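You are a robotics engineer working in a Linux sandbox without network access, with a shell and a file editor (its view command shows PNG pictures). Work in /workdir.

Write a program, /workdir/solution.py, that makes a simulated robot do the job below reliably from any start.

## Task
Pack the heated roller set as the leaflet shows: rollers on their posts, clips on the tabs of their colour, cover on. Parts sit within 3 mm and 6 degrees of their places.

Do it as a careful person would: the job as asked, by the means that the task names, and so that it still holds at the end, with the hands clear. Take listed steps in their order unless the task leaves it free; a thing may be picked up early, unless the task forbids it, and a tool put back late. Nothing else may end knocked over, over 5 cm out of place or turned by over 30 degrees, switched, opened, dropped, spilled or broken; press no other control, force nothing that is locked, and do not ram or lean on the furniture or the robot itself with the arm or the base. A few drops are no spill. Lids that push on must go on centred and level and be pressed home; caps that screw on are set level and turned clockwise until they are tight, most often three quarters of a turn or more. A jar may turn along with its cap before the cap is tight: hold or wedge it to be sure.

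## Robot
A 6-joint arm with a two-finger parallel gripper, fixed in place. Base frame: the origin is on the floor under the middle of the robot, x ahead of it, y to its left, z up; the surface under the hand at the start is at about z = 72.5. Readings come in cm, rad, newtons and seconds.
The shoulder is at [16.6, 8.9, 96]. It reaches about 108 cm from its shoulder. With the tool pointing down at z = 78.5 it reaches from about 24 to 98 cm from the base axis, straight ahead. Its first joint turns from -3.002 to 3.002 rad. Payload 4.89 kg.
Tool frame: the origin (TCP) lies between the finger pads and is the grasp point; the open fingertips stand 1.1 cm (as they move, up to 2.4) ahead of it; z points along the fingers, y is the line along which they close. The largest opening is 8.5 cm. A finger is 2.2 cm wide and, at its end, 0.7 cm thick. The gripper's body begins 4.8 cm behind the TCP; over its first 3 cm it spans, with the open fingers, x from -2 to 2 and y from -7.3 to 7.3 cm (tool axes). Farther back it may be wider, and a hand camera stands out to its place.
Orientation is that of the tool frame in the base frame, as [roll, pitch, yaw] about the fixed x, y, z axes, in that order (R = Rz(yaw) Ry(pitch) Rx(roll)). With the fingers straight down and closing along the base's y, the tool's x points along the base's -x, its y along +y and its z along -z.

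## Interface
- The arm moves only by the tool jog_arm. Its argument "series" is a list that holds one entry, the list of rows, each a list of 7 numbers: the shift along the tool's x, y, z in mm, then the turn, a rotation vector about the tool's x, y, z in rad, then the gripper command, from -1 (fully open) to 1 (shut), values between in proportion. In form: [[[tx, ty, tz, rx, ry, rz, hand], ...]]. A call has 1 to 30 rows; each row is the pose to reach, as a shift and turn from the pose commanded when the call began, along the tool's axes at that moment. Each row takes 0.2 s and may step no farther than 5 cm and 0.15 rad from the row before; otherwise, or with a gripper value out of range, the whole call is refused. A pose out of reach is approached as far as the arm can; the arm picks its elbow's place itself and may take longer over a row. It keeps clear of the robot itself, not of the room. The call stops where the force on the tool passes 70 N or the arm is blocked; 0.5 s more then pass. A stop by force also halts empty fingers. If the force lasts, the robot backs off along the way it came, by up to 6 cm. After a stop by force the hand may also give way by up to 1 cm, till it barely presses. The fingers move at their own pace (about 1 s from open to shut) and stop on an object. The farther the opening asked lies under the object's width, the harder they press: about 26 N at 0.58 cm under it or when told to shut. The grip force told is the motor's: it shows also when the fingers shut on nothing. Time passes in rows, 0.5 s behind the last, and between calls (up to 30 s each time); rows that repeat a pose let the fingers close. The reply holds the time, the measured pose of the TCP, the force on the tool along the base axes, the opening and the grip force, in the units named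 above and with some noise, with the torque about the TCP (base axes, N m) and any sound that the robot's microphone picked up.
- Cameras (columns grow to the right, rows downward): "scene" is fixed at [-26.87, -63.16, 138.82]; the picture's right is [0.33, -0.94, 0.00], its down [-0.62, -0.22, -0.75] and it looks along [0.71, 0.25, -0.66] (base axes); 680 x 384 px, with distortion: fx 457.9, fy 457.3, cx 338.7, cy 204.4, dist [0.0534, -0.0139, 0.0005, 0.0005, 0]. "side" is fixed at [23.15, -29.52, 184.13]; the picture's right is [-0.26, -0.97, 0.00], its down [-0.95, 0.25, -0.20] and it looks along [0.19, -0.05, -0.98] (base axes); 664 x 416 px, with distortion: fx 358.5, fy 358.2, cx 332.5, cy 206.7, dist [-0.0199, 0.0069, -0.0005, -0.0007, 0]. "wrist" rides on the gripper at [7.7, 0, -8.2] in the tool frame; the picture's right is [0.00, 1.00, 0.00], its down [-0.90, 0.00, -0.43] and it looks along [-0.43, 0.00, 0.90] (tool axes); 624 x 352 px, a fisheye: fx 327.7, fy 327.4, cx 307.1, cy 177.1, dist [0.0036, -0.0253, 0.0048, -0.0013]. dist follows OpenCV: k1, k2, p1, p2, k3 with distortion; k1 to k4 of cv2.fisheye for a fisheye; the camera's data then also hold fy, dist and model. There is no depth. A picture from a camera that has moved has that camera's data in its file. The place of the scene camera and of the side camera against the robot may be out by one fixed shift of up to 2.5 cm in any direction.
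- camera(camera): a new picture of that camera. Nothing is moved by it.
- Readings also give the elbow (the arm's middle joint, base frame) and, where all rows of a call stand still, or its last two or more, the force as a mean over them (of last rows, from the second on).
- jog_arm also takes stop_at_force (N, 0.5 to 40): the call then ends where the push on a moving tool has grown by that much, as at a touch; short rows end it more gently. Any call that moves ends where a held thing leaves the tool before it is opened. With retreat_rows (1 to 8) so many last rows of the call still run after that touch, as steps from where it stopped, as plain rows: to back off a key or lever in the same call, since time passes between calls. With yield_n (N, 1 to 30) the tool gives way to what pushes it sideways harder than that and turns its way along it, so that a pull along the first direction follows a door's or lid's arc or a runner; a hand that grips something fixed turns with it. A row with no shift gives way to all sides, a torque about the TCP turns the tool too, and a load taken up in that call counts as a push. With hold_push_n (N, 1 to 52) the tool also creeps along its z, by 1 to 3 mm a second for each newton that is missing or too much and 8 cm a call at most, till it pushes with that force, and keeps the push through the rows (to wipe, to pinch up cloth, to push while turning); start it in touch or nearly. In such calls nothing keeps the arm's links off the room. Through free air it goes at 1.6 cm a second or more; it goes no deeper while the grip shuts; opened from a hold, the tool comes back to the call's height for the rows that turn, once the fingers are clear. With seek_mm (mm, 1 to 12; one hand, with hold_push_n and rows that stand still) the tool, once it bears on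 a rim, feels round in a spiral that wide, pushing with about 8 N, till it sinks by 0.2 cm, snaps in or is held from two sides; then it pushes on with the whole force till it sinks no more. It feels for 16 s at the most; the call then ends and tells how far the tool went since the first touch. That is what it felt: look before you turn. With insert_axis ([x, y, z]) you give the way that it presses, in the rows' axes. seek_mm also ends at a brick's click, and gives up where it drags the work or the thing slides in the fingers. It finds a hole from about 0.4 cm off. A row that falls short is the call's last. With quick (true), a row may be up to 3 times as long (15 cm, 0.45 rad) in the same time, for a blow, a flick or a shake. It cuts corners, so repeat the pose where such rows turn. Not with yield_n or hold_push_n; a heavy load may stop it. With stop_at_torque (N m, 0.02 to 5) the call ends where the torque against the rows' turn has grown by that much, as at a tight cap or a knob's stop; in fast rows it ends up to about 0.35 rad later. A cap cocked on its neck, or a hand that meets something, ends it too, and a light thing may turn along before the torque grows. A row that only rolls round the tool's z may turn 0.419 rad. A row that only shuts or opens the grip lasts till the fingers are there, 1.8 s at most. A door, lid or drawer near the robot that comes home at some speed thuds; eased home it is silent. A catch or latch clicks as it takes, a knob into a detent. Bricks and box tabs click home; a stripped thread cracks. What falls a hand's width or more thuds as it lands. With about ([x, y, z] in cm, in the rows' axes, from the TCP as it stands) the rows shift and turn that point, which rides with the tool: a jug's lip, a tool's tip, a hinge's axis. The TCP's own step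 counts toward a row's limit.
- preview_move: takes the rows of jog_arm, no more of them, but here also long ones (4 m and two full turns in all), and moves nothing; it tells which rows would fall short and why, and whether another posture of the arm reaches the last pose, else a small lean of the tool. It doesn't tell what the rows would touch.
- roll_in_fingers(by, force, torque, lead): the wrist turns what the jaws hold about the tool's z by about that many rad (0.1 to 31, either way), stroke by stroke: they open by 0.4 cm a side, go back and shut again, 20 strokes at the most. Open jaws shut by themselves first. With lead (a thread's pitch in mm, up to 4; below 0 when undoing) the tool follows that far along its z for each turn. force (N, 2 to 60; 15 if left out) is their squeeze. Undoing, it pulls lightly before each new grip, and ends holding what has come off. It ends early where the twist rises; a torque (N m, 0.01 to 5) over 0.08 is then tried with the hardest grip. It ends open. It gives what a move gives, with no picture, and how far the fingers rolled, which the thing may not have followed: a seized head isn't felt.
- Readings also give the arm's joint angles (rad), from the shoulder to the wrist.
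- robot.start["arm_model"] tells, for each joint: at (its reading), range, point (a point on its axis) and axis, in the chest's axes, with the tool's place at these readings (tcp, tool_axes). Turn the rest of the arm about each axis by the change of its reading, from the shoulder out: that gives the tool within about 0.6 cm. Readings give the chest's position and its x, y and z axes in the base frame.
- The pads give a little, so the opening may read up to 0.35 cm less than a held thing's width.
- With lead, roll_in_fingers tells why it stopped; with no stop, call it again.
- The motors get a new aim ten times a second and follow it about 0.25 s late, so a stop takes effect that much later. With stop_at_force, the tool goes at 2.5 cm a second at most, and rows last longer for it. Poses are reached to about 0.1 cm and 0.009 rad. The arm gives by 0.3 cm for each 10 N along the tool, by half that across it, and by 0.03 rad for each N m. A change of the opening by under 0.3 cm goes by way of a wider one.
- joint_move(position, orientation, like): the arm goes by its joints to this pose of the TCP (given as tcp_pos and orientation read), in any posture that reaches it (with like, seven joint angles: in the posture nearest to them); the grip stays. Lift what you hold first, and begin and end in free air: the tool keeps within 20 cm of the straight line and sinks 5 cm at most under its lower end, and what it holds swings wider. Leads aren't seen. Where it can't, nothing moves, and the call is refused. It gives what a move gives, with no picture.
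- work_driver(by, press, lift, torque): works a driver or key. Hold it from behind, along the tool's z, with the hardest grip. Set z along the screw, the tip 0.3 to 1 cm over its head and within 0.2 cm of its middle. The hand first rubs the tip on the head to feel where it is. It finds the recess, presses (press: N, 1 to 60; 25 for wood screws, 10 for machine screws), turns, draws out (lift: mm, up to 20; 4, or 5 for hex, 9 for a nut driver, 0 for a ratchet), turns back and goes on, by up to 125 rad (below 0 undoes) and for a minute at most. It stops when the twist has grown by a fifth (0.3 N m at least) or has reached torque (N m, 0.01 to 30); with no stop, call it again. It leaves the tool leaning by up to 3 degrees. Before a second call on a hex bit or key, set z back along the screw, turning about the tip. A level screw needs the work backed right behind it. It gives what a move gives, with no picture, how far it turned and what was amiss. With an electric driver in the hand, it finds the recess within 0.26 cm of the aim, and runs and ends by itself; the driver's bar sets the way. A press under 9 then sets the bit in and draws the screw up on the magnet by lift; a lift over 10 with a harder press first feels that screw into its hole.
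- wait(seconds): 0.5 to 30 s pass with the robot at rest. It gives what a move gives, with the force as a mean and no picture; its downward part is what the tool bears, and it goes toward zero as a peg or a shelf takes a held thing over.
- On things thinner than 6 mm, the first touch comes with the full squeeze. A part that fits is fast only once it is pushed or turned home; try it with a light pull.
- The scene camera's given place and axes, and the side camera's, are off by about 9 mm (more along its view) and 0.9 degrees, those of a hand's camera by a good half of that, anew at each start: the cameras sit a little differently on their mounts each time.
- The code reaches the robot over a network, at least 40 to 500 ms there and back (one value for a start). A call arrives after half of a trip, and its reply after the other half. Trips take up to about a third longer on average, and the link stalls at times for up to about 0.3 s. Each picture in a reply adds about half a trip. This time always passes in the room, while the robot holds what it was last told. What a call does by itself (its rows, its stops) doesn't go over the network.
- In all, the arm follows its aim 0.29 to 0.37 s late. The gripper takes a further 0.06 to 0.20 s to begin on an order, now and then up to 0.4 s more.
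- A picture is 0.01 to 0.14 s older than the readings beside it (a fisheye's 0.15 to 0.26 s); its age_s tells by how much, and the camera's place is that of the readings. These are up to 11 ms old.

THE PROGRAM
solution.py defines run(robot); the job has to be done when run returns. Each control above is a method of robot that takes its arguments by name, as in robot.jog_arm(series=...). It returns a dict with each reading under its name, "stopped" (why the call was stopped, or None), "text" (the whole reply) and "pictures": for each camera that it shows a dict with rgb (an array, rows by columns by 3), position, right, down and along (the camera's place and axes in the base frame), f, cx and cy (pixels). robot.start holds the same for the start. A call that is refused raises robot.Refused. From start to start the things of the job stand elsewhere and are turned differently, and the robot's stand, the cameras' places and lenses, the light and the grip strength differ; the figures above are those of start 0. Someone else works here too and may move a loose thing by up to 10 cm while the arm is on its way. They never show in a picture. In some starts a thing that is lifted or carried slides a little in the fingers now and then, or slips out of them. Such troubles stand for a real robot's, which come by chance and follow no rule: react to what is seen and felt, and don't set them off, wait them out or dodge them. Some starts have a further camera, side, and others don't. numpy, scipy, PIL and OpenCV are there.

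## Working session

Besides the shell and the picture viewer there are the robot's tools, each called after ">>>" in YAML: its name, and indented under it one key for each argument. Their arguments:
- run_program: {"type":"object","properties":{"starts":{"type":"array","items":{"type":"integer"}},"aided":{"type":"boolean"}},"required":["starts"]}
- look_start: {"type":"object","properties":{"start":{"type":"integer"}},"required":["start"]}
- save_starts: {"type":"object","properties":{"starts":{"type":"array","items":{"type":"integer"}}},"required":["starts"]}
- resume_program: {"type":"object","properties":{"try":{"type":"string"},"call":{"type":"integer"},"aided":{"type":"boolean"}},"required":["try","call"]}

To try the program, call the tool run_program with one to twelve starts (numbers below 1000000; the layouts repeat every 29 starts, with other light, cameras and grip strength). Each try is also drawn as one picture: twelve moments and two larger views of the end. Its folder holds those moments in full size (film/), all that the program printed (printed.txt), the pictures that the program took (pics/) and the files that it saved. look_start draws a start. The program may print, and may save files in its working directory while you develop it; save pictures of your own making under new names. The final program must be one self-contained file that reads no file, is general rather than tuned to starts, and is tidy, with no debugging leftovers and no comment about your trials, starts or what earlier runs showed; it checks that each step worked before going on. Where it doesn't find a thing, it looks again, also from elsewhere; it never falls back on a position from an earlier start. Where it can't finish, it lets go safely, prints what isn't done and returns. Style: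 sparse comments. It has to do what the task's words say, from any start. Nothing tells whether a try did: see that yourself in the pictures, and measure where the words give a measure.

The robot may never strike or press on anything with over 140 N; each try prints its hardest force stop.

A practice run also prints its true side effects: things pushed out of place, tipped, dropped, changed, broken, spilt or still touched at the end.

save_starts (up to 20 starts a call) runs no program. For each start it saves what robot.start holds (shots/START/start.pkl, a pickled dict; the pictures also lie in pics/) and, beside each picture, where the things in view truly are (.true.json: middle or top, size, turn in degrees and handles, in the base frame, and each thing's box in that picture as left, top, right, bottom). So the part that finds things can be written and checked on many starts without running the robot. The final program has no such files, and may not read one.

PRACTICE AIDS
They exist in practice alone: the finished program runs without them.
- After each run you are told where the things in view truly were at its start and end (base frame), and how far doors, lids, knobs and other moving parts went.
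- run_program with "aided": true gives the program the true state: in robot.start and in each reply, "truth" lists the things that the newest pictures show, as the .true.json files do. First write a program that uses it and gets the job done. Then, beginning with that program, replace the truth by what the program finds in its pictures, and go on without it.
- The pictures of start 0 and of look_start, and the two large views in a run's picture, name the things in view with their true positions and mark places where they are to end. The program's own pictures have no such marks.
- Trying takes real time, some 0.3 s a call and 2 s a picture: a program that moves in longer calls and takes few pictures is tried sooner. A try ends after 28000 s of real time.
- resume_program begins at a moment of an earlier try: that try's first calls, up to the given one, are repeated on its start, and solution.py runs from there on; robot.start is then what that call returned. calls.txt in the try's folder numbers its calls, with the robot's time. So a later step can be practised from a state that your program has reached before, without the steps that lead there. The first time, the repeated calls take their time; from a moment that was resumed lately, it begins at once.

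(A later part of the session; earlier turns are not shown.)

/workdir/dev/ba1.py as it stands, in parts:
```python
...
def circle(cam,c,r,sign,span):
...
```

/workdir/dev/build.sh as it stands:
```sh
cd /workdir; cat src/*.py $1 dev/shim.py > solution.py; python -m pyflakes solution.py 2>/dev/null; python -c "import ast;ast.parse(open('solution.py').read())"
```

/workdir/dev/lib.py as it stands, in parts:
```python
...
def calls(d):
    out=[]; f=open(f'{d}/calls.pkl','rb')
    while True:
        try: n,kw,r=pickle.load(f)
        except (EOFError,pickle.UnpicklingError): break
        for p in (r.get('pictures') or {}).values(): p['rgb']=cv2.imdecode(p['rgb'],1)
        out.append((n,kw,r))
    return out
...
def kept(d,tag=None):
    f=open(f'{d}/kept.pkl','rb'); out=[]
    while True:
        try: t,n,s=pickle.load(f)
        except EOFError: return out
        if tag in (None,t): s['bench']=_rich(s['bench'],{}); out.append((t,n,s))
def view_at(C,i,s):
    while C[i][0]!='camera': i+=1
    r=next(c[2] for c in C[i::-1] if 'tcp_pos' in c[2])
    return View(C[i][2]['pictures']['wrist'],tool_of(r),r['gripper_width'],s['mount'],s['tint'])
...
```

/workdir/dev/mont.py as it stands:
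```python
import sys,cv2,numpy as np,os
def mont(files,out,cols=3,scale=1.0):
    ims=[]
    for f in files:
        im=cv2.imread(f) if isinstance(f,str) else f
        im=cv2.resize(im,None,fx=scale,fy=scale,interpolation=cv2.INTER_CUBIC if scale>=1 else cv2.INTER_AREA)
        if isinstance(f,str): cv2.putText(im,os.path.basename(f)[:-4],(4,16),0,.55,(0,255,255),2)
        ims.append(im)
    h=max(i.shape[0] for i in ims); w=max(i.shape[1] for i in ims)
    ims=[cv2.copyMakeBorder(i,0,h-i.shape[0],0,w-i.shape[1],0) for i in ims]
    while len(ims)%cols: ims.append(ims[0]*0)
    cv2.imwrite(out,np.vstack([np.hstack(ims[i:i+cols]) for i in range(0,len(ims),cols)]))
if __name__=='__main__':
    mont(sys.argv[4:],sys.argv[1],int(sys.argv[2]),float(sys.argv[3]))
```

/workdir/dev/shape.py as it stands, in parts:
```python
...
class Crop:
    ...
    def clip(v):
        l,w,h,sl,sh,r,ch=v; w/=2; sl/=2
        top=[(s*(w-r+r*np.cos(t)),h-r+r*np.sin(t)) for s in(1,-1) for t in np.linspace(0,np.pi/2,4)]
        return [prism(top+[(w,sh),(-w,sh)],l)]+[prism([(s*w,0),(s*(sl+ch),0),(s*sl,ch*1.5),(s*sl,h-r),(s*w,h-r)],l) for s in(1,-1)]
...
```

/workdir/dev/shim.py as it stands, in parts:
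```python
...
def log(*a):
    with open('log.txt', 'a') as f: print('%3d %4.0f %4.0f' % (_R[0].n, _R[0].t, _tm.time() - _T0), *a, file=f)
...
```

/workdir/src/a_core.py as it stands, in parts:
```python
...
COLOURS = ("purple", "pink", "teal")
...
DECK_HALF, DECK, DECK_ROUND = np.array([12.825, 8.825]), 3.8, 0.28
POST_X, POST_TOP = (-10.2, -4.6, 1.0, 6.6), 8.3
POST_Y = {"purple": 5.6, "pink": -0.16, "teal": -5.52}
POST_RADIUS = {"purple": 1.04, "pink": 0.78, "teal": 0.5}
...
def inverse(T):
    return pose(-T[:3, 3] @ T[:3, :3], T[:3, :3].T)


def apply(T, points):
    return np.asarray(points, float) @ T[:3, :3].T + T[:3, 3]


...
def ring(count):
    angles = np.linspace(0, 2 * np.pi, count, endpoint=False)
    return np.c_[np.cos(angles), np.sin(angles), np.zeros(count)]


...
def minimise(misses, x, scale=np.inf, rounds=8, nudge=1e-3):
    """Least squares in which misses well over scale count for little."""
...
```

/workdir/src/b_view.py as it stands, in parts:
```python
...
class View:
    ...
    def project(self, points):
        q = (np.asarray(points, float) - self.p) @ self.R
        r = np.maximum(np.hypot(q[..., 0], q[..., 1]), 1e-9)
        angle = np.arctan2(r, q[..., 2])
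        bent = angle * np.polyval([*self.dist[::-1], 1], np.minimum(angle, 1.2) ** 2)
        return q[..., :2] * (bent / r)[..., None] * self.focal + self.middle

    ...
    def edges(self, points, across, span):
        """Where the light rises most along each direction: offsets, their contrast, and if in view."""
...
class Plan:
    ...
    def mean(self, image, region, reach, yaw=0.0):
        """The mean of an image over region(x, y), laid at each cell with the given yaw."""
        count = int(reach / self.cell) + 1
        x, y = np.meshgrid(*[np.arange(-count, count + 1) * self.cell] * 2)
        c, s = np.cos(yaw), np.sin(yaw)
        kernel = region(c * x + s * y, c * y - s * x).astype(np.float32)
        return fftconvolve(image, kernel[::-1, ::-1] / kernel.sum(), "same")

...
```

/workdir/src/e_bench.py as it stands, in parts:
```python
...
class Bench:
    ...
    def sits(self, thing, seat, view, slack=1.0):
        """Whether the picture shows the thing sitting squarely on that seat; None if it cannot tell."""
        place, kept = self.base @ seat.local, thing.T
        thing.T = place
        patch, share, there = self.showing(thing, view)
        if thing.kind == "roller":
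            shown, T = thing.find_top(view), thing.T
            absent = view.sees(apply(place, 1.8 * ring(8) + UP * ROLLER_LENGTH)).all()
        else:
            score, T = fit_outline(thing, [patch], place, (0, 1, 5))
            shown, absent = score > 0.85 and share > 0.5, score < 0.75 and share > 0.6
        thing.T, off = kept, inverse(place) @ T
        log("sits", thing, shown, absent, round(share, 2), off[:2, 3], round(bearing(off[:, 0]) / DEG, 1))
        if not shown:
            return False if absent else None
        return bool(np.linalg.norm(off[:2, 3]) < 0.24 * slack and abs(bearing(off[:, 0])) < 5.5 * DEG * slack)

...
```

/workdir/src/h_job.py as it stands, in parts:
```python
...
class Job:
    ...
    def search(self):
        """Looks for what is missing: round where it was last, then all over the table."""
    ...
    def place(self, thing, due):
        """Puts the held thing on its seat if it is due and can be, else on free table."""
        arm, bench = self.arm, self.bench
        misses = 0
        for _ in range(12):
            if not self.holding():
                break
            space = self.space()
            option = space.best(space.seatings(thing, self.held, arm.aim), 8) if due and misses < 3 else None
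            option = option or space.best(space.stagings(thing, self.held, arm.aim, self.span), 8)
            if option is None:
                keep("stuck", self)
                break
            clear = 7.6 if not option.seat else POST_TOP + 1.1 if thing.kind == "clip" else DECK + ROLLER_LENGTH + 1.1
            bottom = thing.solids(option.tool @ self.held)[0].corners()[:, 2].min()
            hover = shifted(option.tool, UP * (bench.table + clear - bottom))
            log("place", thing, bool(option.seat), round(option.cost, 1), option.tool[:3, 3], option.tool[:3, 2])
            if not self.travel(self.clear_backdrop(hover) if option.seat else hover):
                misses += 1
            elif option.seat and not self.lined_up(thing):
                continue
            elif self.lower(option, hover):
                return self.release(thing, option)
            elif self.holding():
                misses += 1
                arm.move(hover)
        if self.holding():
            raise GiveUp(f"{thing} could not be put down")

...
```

```bash
cd /workdir; cat > dev/ev.sh <<'E'
for d in "$@"; do echo "== $d $(cat $d/printed.txt | head -c 300)"; grep -E "SLID|SLIPPED|MISSED|SEEK|NOT SEATED|BLOCKED|AUDIT|stopped|no route|place .* False|lost|search" $d/log.txt | cut -c1-170; done
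E
sh dev/ev.sh runs/011_*
```

```text
== runs/011_start38 
 20   50   98 lost a purple roller [ 38.85 -38.54  72.64] 0.02
 74  199  348 place a purple clip False 3.9 [ 16.52 -75.47  76.13] [-0.  0. -1.]
134  347  612   stopped: stopped in row 15: the held thing left the tool; the commanded pose is now the measured one []
134  347  612 SLIPPED a pink roller [ 50.61 -53.31  88.77] stopped in row 15: the held thing left the tool; the commanded pose is now the measured one
134  347  612 search ['a pink roller'] [ 50.61 -53.31  72.64]
177  456  839 place a pink roller False 2.4 [ 14.67 -78.89  77.9 ] [-0.7   0.25 -0.67]
220  569 1127   stopped: stopped in row 3: it sank and bears again, or is held from two sides; the commanded pose is now the measured one []
220  569 1127 SEEK 0.01 [-0.17  0.11] time_s: 568.8
stopped in row 3: it sank and bears again, or is held from two sides; the commanded pose is now the measured one
231  600 1233   stopped: stopped in row 3: it sank and bears again, or is held from two sides; the commanded pose is now the measured one []
231  600 1233 SEEK 0.02 [-0.22  0.03] time_s: 599.9
stopped in row 3: it sank and bears again, or is held from two sides; the commanded pose is now the measured one
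== runs/011_start40 
 20   44   83 lost a teal roller [ 21.61 -53.84  72.57] 0.65
 44  112  195 place a purple clip False 2.7 [70.55 -8.07 76.02] [-0.04 -0.24 -0.97]
 54  135  235   stopped: stopped in row 10: the held thing left the tool; the commanded pose is now the measured one []
 54  135  235 SLIPPED a purple clip [ 65.88 -18.43  85.52] stopped in row 10: the held thing left the tool; the commanded pose is now the measured one
 54  135  235 search ['a purple clip'] [ 65.88 -18.43  72.57]
 56  140  243 search ['a purple clip'] [ 65.88 -18.43  72.57]
 58  145  250 search ['a purple clip'] [ 49.84 -35.73  72.57]
 60  150  258 search ['a purple clip'] [ 31.45 -54.11  72.57]
 62  154  264 search ['a purple clip'] [ 68.23 -17.35  72.57]
 64  159  271 search ['a purple clip'] [ 14.48 -71.08  72.57]
 66  165  279 search ['a purple clip'] [85.2  -0.38 72.57]
 84  218  362 place a teal clip False 2.5 [ 62.79 -14.39  76.58] [ 0.67  0.   -0.74]
119  303  501 place a purple clip False 2.7 [ 65.42 -12.78  76.  ] [-0.37 -0.64 -0.67]
242  573 1148   stopped: stopped in row 3: it sank and bears again, or is held from two sides; the commanded pose is now the measured one []
242  573 1148 SEEK 0.01 [-0.16  0.08] time_s: 573.4
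stopped in row 3: it sank and bears again, or is held from two sides; the commanded pose is now the measured one
== runs/011_start41 
178  386  768   stopped: stopped in row 3: it sank and bears again, or is held from two sides; the commanded pose is now the measured one []
178  386  768 SEEK -0.01 [-0.06 -0.  ] time_s: 386.1
stopped in row 3: it sank and bears again, or is held from two sides; the commanded pose is now the measured one
189  410  838   stopped: stopped in row 3: it sank and bears again, or is held from two sides; the commanded pose is now the measured one []
189  410  838 SEEK 0.01 [-0.11  0.02] time_s: 409.8
stopped in row 3: it sank and bears again, or is held from two sides; the commanded pose is now the measured one
210  456  988   stopped: stopped in row 3: it sank and bears again, or is held from two sides; the commanded pose is now the measured one []
210  456  988 SEEK 0.01 [-0.27  0.09] time_s: 455.5
stopped in row 3: it sank and bears again, or is held from two sides; the commanded pose is now the measured one
215  461 1003 NOT SEATED
== runs/011_start42 
== runs/011_start43 
188  438  872   stopped: stopped in row 3: it sank and bears again, or is held from two sides; the commanded pose is now the measured one []
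188  438  872 SEEK 0.0 [0.02 0.1 ] time_s: 438.4
stopped in row 3: it sank and bears again, or is held from two sides; the commanded pose is now the measured one
== runs/011_start44 
 20   44   88 lost a teal roller [ 30.21 -68.07  72.52] 0.32
184  415  851   stopped: stopped in row 3: it sank and bears again, or is held from two sides; the commanded pose is now the measured one []
184  415  851 SEEK 0.04 [-0.11  0.04] time_s: 414.6
stopped in row 3: it sank and bears again, or is held from two sides; the commanded pose is now the measured one
== runs/011_start45 
188  457  994 SEEK -0.06 [-0.13  0.2 ] time_s: 456.8
193  465 1014 NOT SEATED
== runs/011_start46 
 64  181  311 place a purple clip False 1.3 [ 63.55 -10.33  75.77] [ 0.67  0.   -0.74]
```

View /workdir/runs/011_start38/film.png

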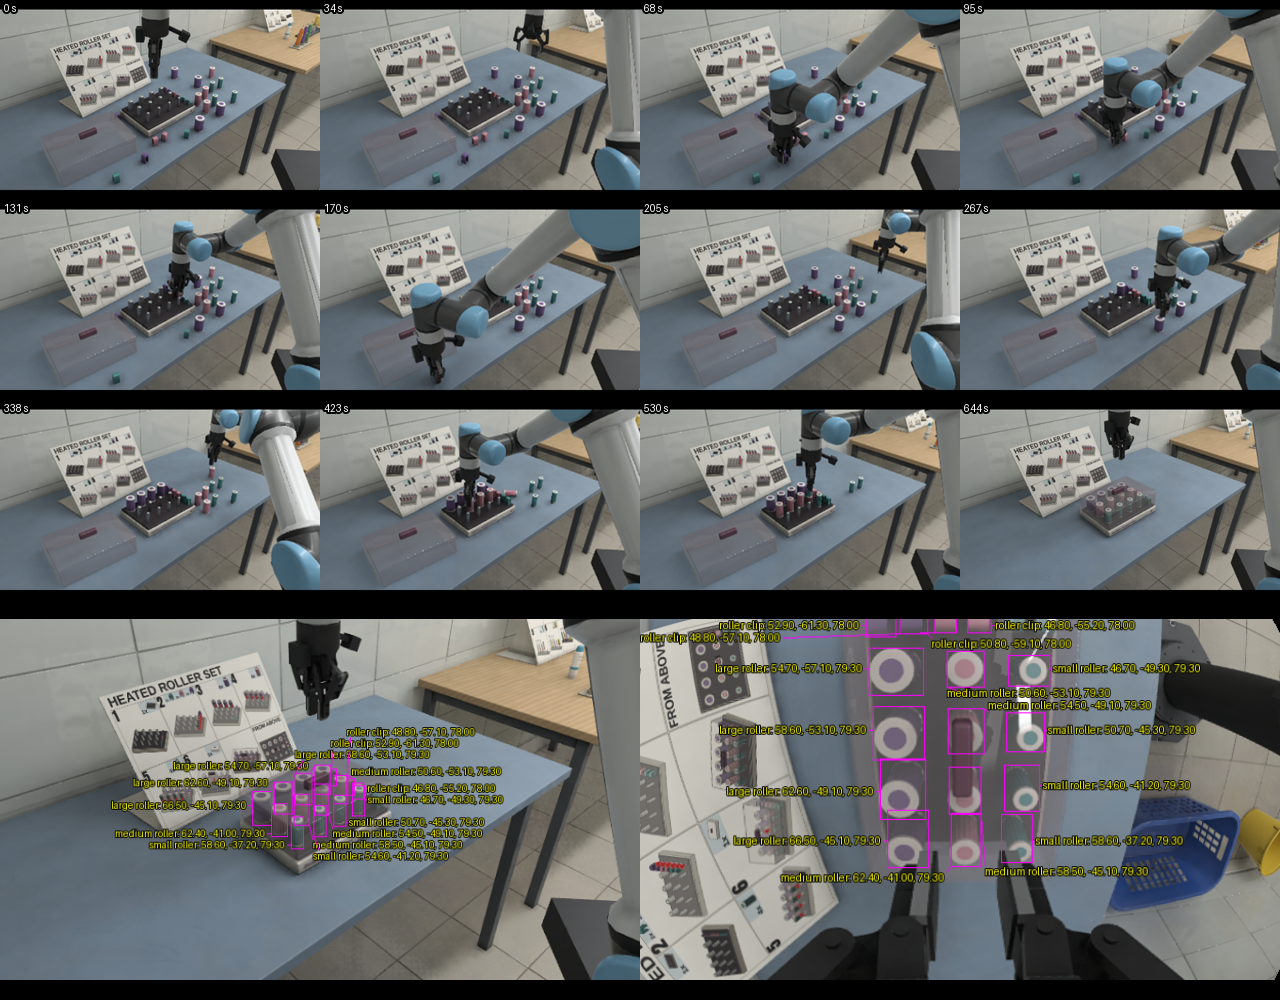

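```bash
cd /workdir; ls runs/011_start41; for s in 41 45; do echo == $s; grep -E "sits a teal roller|place a teal roller|lower|SEEK|NOT SEATED|examine a teal roller|grip a teal roller" runs/011_start$s/log.txt | tail -28 | cut -c1-150; done
```

```text
calls.pkl
calls.txt
film
film.png
kept.pkl
log.txt
pics
printed.txt
solution.py
== 41
167  364  704 lower 0.03 [-0.06  0.01] True [0.1, -0.2, 0.1] 2.87
174  376  728 place a teal roller True 0.8 [ 39.98 -42.12  81.79] [ 0.  0. -1.]
176  379  738 grip a teal roller 0.988 0.99 [ 0.1   0.   -0.08] [-0.   -0.56  0.  ]
177  381  745 lower 4.26 [-0.01 -0.  ] True [-0.2, 0.5, -0.8] 2.26
178  386  768 SEEK -0.01 [-0.06 -0.  ] time_s: 386.1
181  389  777 sits a teal roller True True 1.0 [ 0.04 -0.05] 0.0
185  398  792 place a teal roller True 0.7 [ 43.94 -38.18  81.82] [ 0.  0. -1.]
187  402  804 grip a teal roller 0.988 0.989 [ 0.1   0.   -0.05] [ 0.   -0.46  0.  ]
188  405  813 lower 4.28 [ 0.04 -0.03] True [-1.3, 0.9, 1.5] 2.26
189  410  838 SEEK 0.01 [-0.11  0.02] time_s: 409.8
192  412  846 sits a teal roller True True 1.0 [ 0.04 -0.09] 0.0
196  421  861 place a teal roller True 0.8 [ 47.89 -34.24  81.74] [ 0. -0. -1.]
198  423  868 grip a teal roller 0.982 0.984 [ 0.14 -0.   -0.17] [-0.    0.19 -0.  ]
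199  428  884 lower -0.01 [-0.08  0.06] True [0.2, 0.2, 0.0] 2.26
202  430  890 sits a teal roller True True 1.0 [ 0.03 -0.1 ] 0.0
206  438  903 place a teal roller True 0.7 [ 51.89 -30.31  81.8 ] [ 0. -0. -1.]
208  442  915 grip a teal roller 0.984 0.986 [ 0.14  0.   -0.21] [ 0.    0.22 -0.  ]
209  445  923 lower 4.22 [-0.04  0.05] True [-0.1, -0.7, 0.1] 2.28
210  456  988 SEEK 0.01 [-0.27  0.09] time_s: 455.5
213  458  996 sits a teal roller True True 1.0 [ 0.12 -0.25] 0.0
215  461 1003 sits a teal roller True True 1.0 [ 0.12 -0.24] 0.0
215  461 1003 NOT SEATED
223  480 1031 sits a teal roller True True 1.0 [ 0.1  -0.21] 0.0
231  491 1055 sits a teal roller True True 1.0 [ 0.05 -0.16] 0.0
231  491 1055 sits a teal roller True True 1.0 [ 0.06 -0.1 ] 0.0
231  491 1055 sits a teal roller True True 1.0 [ 0.12 -0.26] 0.0
231  491 1055 sits a teal roller True True 1.0 [ 0.06 -0.15] 0.0
238  511 1100 lower 0.03 [-0.03  0.02] True [0.2, 0.2, -2.6] 1.57
== 45
157  375  717 lower 0.02 [0.05 0.01] True [-0.3, -0.8, 0.0] 2.83
164  387  740 place a teal roller True 0.9 [ 46.9  -42.17  81.84] [-0. -0. -1.]
166  390  752 grip a teal roller 0.974 0.977 [ 0.05  0.   -0.16] [0.   1.16 0.  ]
167  396  773 lower -0.03 [0.04 0.  ] True [-0.5, 0.7, 0.2] 2.27
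170  399  782 sits a teal roller True True 1.0 [-0.03  0.03] 0.0
174  408  795 place a teal roller True 0.8 [ 50.9  -38.26  81.81] [-0.  0. -1.]
176  412  810 grip a teal roller 0.978 0.981 [ 0.04  0.   -0.17] [-0.    0.65 -0.  ]
177  416  824 lower 0.03 [ 0.02 -0.  ] True [-0.4, 0.6, 1.0] 2.28
180  419  833 sits a teal roller True True 1.0 [-0.    0.03] 0.0
184  429  849 place a teal roller True 0.8 [ 54.83 -34.23  81.77] [ 0. -0. -1.]
186  434  862 grip a teal roller 0.986 0.987 [ 0.02  0.   -0.01] [-0.   -0.45 -0.  ]
187  436  870 lower 4.27 [-0.02  0.01] True [-0.3, -1.0, -0.2] 2.27
188  457  994 SEEK -0.06 [-0.13  0.2 ] time_s: 456.8
191  460 1006 sits a teal roller True True 1.0 [-0.03 -0.33] 0.0
193  465 1014 sits a teal roller True True 1.0 [-0.01 -0.28] 0.0
193  465 1014 NOT SEATED
197  475 1027 place a teal roller True 2.8 [ 58.71 -30.27  81.78] [-0.  0. -1.]
199  480 1040 grip a teal roller 0.983 0.985 [ 0.01 -0.   -0.08] [ 0.    0.09 -0.  ]
199  480 1040 place a teal roller True 2.7 [ 58.6  -30.12  81.78] [-0.  0. -1.]
201  483 1050 grip a teal roller 0.983 0.986 [ 0.02  0.   -0.1 ] [-0.    0.19 -0.  ]
202  488 1064 lower 0.05 [-0.04 -0.  ] True [0.1, -0.2, 1.6] 2.22
205  490 1072 sits a teal roller True True 1.0 [ 0.   -0.06] 0.0
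213  512 1110 sits a teal roller True True 1.0 [-0.01 -0.13] 0.0
221  524 1128 sits a teal roller True True 1.0 [ 0.03 -0.04] 0.0
221  524 1128 sits a teal roller True True 1.0 [0.02 0.01] 0.0
221  524 1128 sits a teal roller True True 1.0 [0.01 0.02] 0.0
221  524 1128 sits a teal roller True True 1.0 [ 0.   -0.13] 0.0
228  544 1171 lower 0.03 [-0.02 -0.1 ] True [-0.7, 0.5, -2.7] 1.58
```

```bash
cd /workdir; cat runs/011_*/log.txt | grep "sits a .* roller True" | python -c "
import sys,re,numpy as np,collections
D=collections.defaultdict(list)
for l in sys.stdin:
    m=re.search(r'sits a (\w+) roller.*\[(.*)\]',l); D[m.group(1)].append([float(x) for x in m.group(2).split()])
for k,v in D.items(): v=np.array(v); print(k,len(v),v.mean(0).round(3),v.std(0).round(3))
"; python - <<'E'
import numpy as np
ends={38:([[62.6,-49.1],[66.5,-45.1],[54.7,-57.1],[58.6,-53.1]],[[54.5,-49.1],[58.5,-45.1],[62.4,-41.0],[50.6,-53.1]],[[54.6,-41.2],[46.7,-49.3],[50.7,-45.3],[58.6,-37.2]]),
40:([[62.7,-42.1],[66.6,-38.2],[58.7,-46.1],[54.8,-50.1]],[[54.6,-42.0],[62.5,-34.1],[50.7,-46.0],[58.6,-38.0]],[[46.9,-42.2],[58.8,-30.2],[54.7,-34.2],[50.9,-38.2]]),
41:([[55.7,-42.1],[47.8,-50.0],[51.7,-46.1],[59.6,-38.2]],[[47.6,-41.9],[55.5,-34.1],[51.6,-38.0],[43.7,-45.9]],[[43.8,-38.1],[39.8,-42.1],[47.8,-34.2],[51.6,-30.2]]),
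42:([[51.6,-39.0],[59.5,-31.0],[47.7,-42.9],[55.6,-35.0]],[[43.6,-38.9],[55.5,-27.0],[51.5,-30.9],[47.6,-34.9]],[[47.7,-27.1],[43.8,-31.1],[39.8,-35.1],[51.6,-23.2]]),
43:([[54.8,-50.1],[66.7,-38.2],[62.7,-42.1],[58.8,-46.1]],[[54.6,-42.0],[58.6,-38.0],[50.8,-45.9],[62.6,-34.1]],[[46.9,-42.1],[50.9,-38.1],[58.8,-30.3],[54.8,-34.1]]),
44:([[48.7,-42.1],[52.6,-38.2],[44.7,-46.1],[40.7,-50.0]],[[40.6,-42.0],[36.6,-45.9],[48.5,-34.0],[44.5,-38.0]],[[32.8,-42.1],[40.7,-34.2],[44.7,-30.2],[36.6,-38.1]]),
45:([[66.6,-38.0],[58.7,-45.9],[62.6,-42.0],[54.7,-49.9]],[[58.6,-37.8],[54.6,-41.9],[50.7,-45.9],[62.5,-33.9]],[[50.8,-38.1],[58.6,-30.1],[46.8,-42.1],[54.6,-34.0]]),
46:([[66.6,-31.1],[54.7,-43.0],[62.7,-35.1],[58.7,-39.0]],[[62.6,-27.0],[50.7,-38.9],[54.6,-34.9],[58.6,-30.9]],[[54.8,-27.1],[50.8,-31.1],[58.8,-23.2],[46.9,-35.1]])}
for s,(a,b,c) in ends.items():
    a,b,c=(np.mean(x,0) for x in (a,b,c)); print(s,np.linalg.norm(a-b).round(3),np.linalg.norm(b-c).round(3))
E
```

```text
purple 64 [0.01  0.018] [0.045 0.049]
pink 64 [-0.001  0.003] [0.045 0.054]
teal 68 [ 0.003 -0.061] [0.051 0.086]
38 5.745 5.427
40 5.798 5.374
41 5.816 5.427
42 5.728 5.392
43 5.816 5.409
44 5.834 5.427
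45 5.745 5.445
46 5.781 5.374
```

```bash
cd /workdir/dev; cat > t20.py <<'E'
from lib import *
acc={z:[0,0] for z in (8.3,8.0,3.8)}
xs=np.arange(-13,13,0.025); ys=np.arange(8.5,-8.5,-0.025)
X,Y=np.meshgrid(xs,ys)
for d in sorted(glob.glob('/workdir/runs/011_*')):
    C=calls(d); K=kept(d); s=[k for k in K if k[0]=='survey'][0][2]
    base=s['bench'].base
    first=[k[1] for k in K if k[0]=='released' and any(t.seat and t.kind=='roller' for t in k[2]['bench'].things)][0]
    for i,c in enumerate(C[:first-12]):
        if c[0]!='camera': continue
        v=view_at(C,i,s)
        e=apply(inverse(base),v.p)
        if np.linalg.norm(e[:2])>26: continue
        for z in acc:
            P=apply(base,np.dstack([X,Y,np.full_like(X,z)])); px=v.project(P).astype('f4')
            im=cv2.remap(v.light,px,None,cv2.INTER_LINEAR); op=cv2.remap(v.open,px,None,cv2.INTER_LINEAR)>0.99
            w=op/np.linalg.norm(P-v.p,axis=2)**2
            acc[z][0]=acc[z][0]+im*w; acc[z][1]=acc[z][1]+w
np.save('/tmp/acc.npy',np.array([a/b for a,b in acc.values()]))
ims=[]
for z,(a,b) in acc.items():
    im=cv2.cvtColor(np.clip(a/b*300,0,255).astype('u1'),cv2.COLOR_GRAY2BGR)
    for c in COLOURS:
        for x in POST_X: cv2.circle(im,(int((x+13)/0.025*8),int((8.5-POST_Y[c])/0.025*8)),int(POST_RADIUS[c]/0.025*8),(0,255,255),1,cv2.LINE_AA,3)
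    ims.append(im)
cv2.imwrite('/workdir/view/a.png',np.vstack([ims[0],ims[2]]))
E
time python t20.py
```

```text
real	1m25.929s
user	1m17.088s
sys	0m11.715s
```

View /workdir/view/a.png

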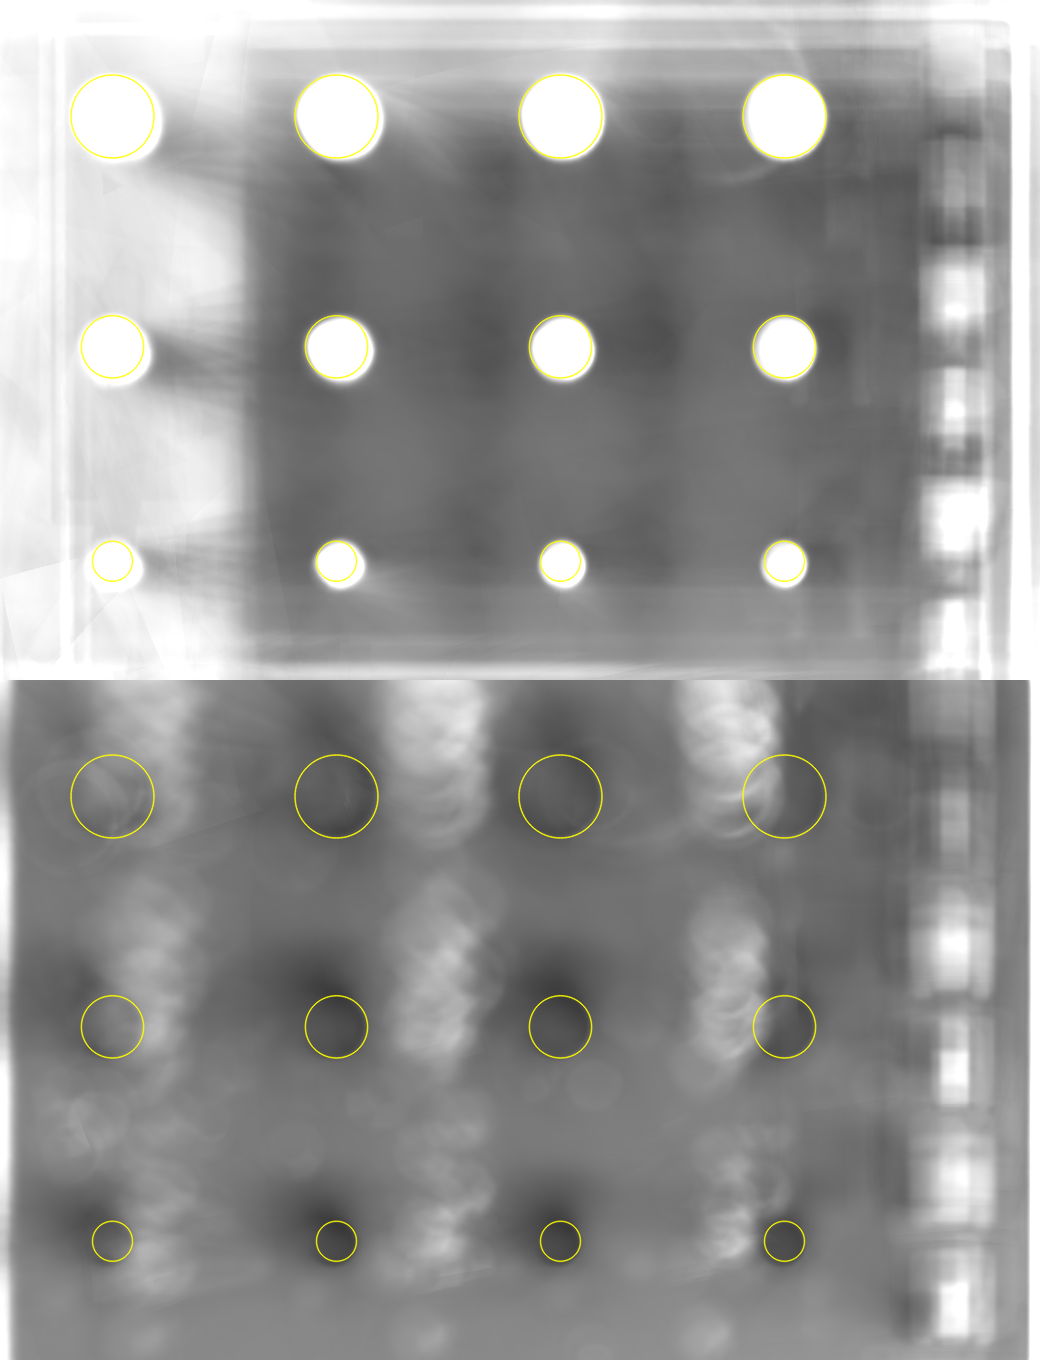

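```bash
cd /workdir/dev; cat > t21.py <<'E'
from lib import *
obs=collections.defaultdict(list)
for d in sorted(glob.glob('/workdir/runs/011_*')):
    C=calls(d); K=kept(d); s=[k for k in K if k[0]=='survey'][0][2]
    base=s['bench'].base
    first=[k[1] for k in K if k[0]=='released' and any(t.seat and t.kind=='roller' for t in k[2]['bench'].things)][0]
    for i,c in enumerate(C[:first-12]):
        if c[0]!='camera': continue
        v=view_at(C,i,s); e=apply(inverse(base),v.p)
        if np.linalg.norm(e[:2])>30: continue
        for col in COLOURS:
            for x in POST_X:
                cen=apply(base,(x,POST_Y[col],8.15)); rad=POST_RADIUS[col]; ac=ring(32); ok=True
                for reach in (0.4,0.25):
                    sh,con,seen=v.edges(cen+ac*rad,-ac,reach)
                    if seen.sum()<32 or np.percentile(con,15)<0.12: ok=False; break
                    A=np.c_[ac[:,:2],np.ones(32)]
                    xx,left=minimise(lambda q:A@q+sh,np.zeros(3),0.04); cen=cen+(xx[0],xx[1],0); rad+=xx[2]
                if ok and np.percentile(abs(left),85)<0.05:
                    q=apply(inverse(base),cen); obs[col,x].append([*q[:2],*((q-e)[:2]/(e[2]-8.15)),rad,int(d[-2:])])
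pickle.dump(dict(obs),open('/tmp/obs.pkl','wb'))
for k,o in obs.items():
    o=np.array(o); n=len(o)
    A=np.zeros((2*n,3)); A[:n,0]=1; A[n:,1]=1; A[:,2]=np.r_[o[:,2],o[:,3]]
    x=np.linalg.lstsq(A,np.r_[o[:,0],o[:,1]],rcond=None)[0]
    print(k,n,x.round(3).tolist(),'r',o[:,4].mean().round(3),'res',(A@x-np.r_[o[:,0],o[:,1]]).std().round(3))
E
time python t21.py
```

```text
('purple', 1.0) 51 [0.948, 5.639, 0.004] r 1.05 res 0.029
('purple', 6.6) 26 [6.583, 5.597, 0.077] r 1.04 res 0.031
('teal', -4.6) 56 [-4.576, -5.602, 0.089] r 0.51 res 0.05
('pink', -10.2) 5 [-10.239, -0.095, -0.119] r 0.778 res 0.032
('pink', 1.0) 66 [0.993, -0.196, 0.064] r 0.777 res 0.034
('teal', 1.0) 58 [1.021, -5.622, 0.117] r 0.478 res 0.04
('teal', 6.6) 38 [6.599, -5.62, 0.107] r 0.48 res 0.04
('pink', 6.6) 41 [6.599, -0.211, 0.094] r 0.737 res 0.044
('pink', -4.6) 71 [-4.629, -0.18, 0.036] r 0.785 res 0.042
('purple', -4.6) 34 [-4.64, 5.636, 0.029] r 1.047 res 0.034
('teal', -10.2) 10 [-10.178, -5.624, 0.046] r 0.374 res 0.066
('purple', -10.2) 3 [-10.236, 5.68, -0.17] r 1.043 res 0.035
real	0m17.859s
user	0m16.672s
sys	0m1.183s
```

```bash
cd /workdir; sed -n '/^ 54/,/^ 76/p' runs/011_start40/log.txt | cut -c1-150 | head -30; grep -A12 "SLIPPED" runs/011_start38/log.txt | cut -c1-150; grep -E "orient|examine a pink" runs/011_start38/log.txt | tail -12| cut -c1-150; grep -E "examine a purple clip|grasp a purple clip" runs/011_start40/log.txt
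```

```text
 54  135  235   stopped: stopped in row 10: the held thing left the tool; the commanded pose is now the measured one []
 54  135  235 SLIPPED a purple clip [ 65.88 -18.43  85.52] stopped in row 10: the held thing left the tool; the commanded pose is now the measured one
 54  135  235 search ['a purple clip'] [ 65.88 -18.43  72.57]
 56  140  243 search ['a purple clip'] [ 65.88 -18.43  72.57]
 58  145  250 search ['a purple clip'] [ 49.84 -35.73  72.57]
 60  150  258 search ['a purple clip'] [ 31.45 -54.11  72.57]
 62  154  264 search ['a purple clip'] [ 68.23 -17.35  72.57]
 64  159  271 search ['a purple clip'] [ 14.48 -71.08  72.57]
 66  165  279 search ['a purple clip'] [85.2  -0.38 72.57]
 69  173  291 blob a purple clip 0.99 [80.14  4.82 73.47] [-0.65 -0.76  0.  ]
 69  173  291 found a purple clip [80.14  4.82 73.47] [-0.65 -0.76  0.  ]
 72  185  309 examine a teal clip 1.019 [ 66.27 -17.18  72.57] [0. 0. 1.]
 72  185  309 grasp a teal clip 4.5 [ 65.74 -17.58  75.91] [ 0.37  0.28 -0.88] 3.2
 74  191  315 closed 1.8 [ 0.16 -0.03  0.18]
 74  191  315 place a teal clip True 8.6 [ 43.39 -44.57  79.79] [-0.33  0.33 -0.88]
 76  196  327 grip a teal clip 0.989 0.995 [-0.16 -0.   -0.21] [-0.    2.06 -0.  ]
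134  347  612 SLIPPED a pink roller [ 50.61 -53.31  88.77] stopped in row 15: the held thing left the tool; the commanded pose is now the measured one
134  347  612 search ['a pink roller'] [ 50.61 -53.31  72.64]
136  353  623 blob a pink roller 0.99 [ 43.96 -64.42  74.09] [-1.    0.04  0.  ]
136  353  623 found a pink roller [ 43.96 -64.42  74.09] [-1.    0.04  0.  ]
138  359  635 grasp a pink roller 0.7 [ 34.27 -62.42  78.04] [ 0.  0. -1.] 4.3
140  365  643 closed 2.87 [ 0.02  0.04 -0.03]
140  365  643 place a pink roller True 1.0 [ 50.68 -53.02  81.81] [-0. -0. -1.]
142  369  655 grip a pink roller 0.98 0.981 [-0.09  0.    0.01] [ 0.    0.64 -0.  ]
142  369  655 base [-0.1   0.03] 0.06 0.5 False
143  375  671 lower 0.04 [-0.   -0.07] True [0.5, 0.1, -0.5] 2.87
146  378  681 sits a pink roller True True 1.0 [0.01 0.07] -0.0
148  382  689 grasp a pink roller 0.6 [ 38.03 -56.45  78.04] [ 0.  0. -1.] 4.3
150  388  697 closed 2.85 [ 0.02 -0.06 -0.01]
 32   88  160 examine a pink clip 1.004 [ 55.47 -28.9   72.64] [0. 0. 1.]
 42  114  204 examine a pink clip 1.004 [ 52.15 -31.46  72.64] [0. 0. 1.]
173  443  819 orient 0.44
173  443  819 examine a pink roller 0.985 [ 43.94 -64.39  74.09] [-1.    0.04  0.  ]
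175  449  830 orient 0.46
175  449  830 examine a pink roller 1.013 [ 43.78 -64.45  74.09] [-1.    0.05  0.  ]
orientation: [3.138, 0.007, 2.005]
orientation: [3.133, 0.005, 2.189]
 22   57  100 examine a purple clip 1.017 [64.   -8.37 72.57] [0. 0. 1.]
 22   57  100 grasp a purple clip 0.0 [64.   -8.37 76.07] [ 0.  0. -1.] 3.2
 42  107  188 examine a purple clip 1.017 [75.14 -6.16 72.57] [0. 0. 1.]
 42  107  188 grasp a purple clip 2.3 [75.19 -5.83 76.03] [-0.03 -0.24 -0.97] 3.2
 51  127  224 examine a purple clip 1.013 [70.49 -8.44 72.57] [0. 0. 1.]
 51  127  224 grasp a purple clip 0.4 [70.49 -8.44 76.07] [ 0.  0. -1.] 3.2
115  288  482 examine a purple clip 0.989 [80.13  4.78 73.47] [-0.65 -0.76  0.  ]
117  297  493 examine a purple clip 1.02 [80.06  4.72 73.47] [-0.65 -0.76  0.  ]
117  297  493 grasp a purple clip 14.5 [77.83  2.1  75.41] [ 0.44  0.51 -0.74] 3.2
126  321  536 examine a purple clip 1.015 [ 64.55 -14.57  72.57] [0. 0. 1.]
126  321  536 grasp a purple clip 0.0 [ 64.55 -14.57  76.07] [ 0.  0. -1.] 3.2
```

```bash
cd /workdir; python - <<'E'
p='src/a_core.py'; s=open(p).read()
s=s.replace('POST_X, POST_TOP = (-10.2, -4.6, 1.0, 6.6), 8.3','POST_X, POST_TOP = (-10.2, -4.6, 1.0, 6.6), 8.1')
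s=s.replace('{"purple": 5.6, "pink": -0.16, "teal": -5.52}','{"purple": 5.61, "pink": -0.2, "teal": -5.61}')
open(p,'w').write(s)
p='src/h_job.py'; s=open(p).read()
s=s.replace('POST_TOP + 1.1 if','POST_TOP + 1.3 if')
open(p,'w').write(s)
p='src/e_bench.py'; s=open(p).read()
s=s.replace('''        return bool(np.linalg.norm(off[:2, 3]) < 0.24 * slack and''','''        limit = 0.28 if thing.kind == "roller" else 0.24
        return bool(np.linalg.norm(off[:2, 3]) < limit * slack and''')
open(p,'w').write(s)
E
sh dev/build.sh; cat runs/011_*/log.txt | grep -E "sits (a .* clip|the cover)" | awk '{print $5,$6,$7,$8,$9}' | sed 's/purple\|pink\|teal//' | sort | uniq -c;  cat runs/011_*/log.txt | grep -E "sits the cover" | cut -c15-
```

```text
      2 a  clip False False
    102 a  clip True False
      8 the cover True False 1.0
sits the cover True False 1.0 [0.05 0.01] 0.6
sits the cover True False 1.0 [-0.11  0.1 ] 0.2
sits the cover True False 1.0 [ 0.14 -0.06] -0.0
sits the cover True False 1.0 [ 0.13 -0.06] -0.2
sits the cover True False 1.0 [0.15 0.05] 0.4
sits the cover True False 1.0 [-0.01  0.11] -0.9
sits the cover True False 1.0 [0.19 0.02] -0.1
sits the cover True False 1.0 [0.11 0.02] 0.2
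```

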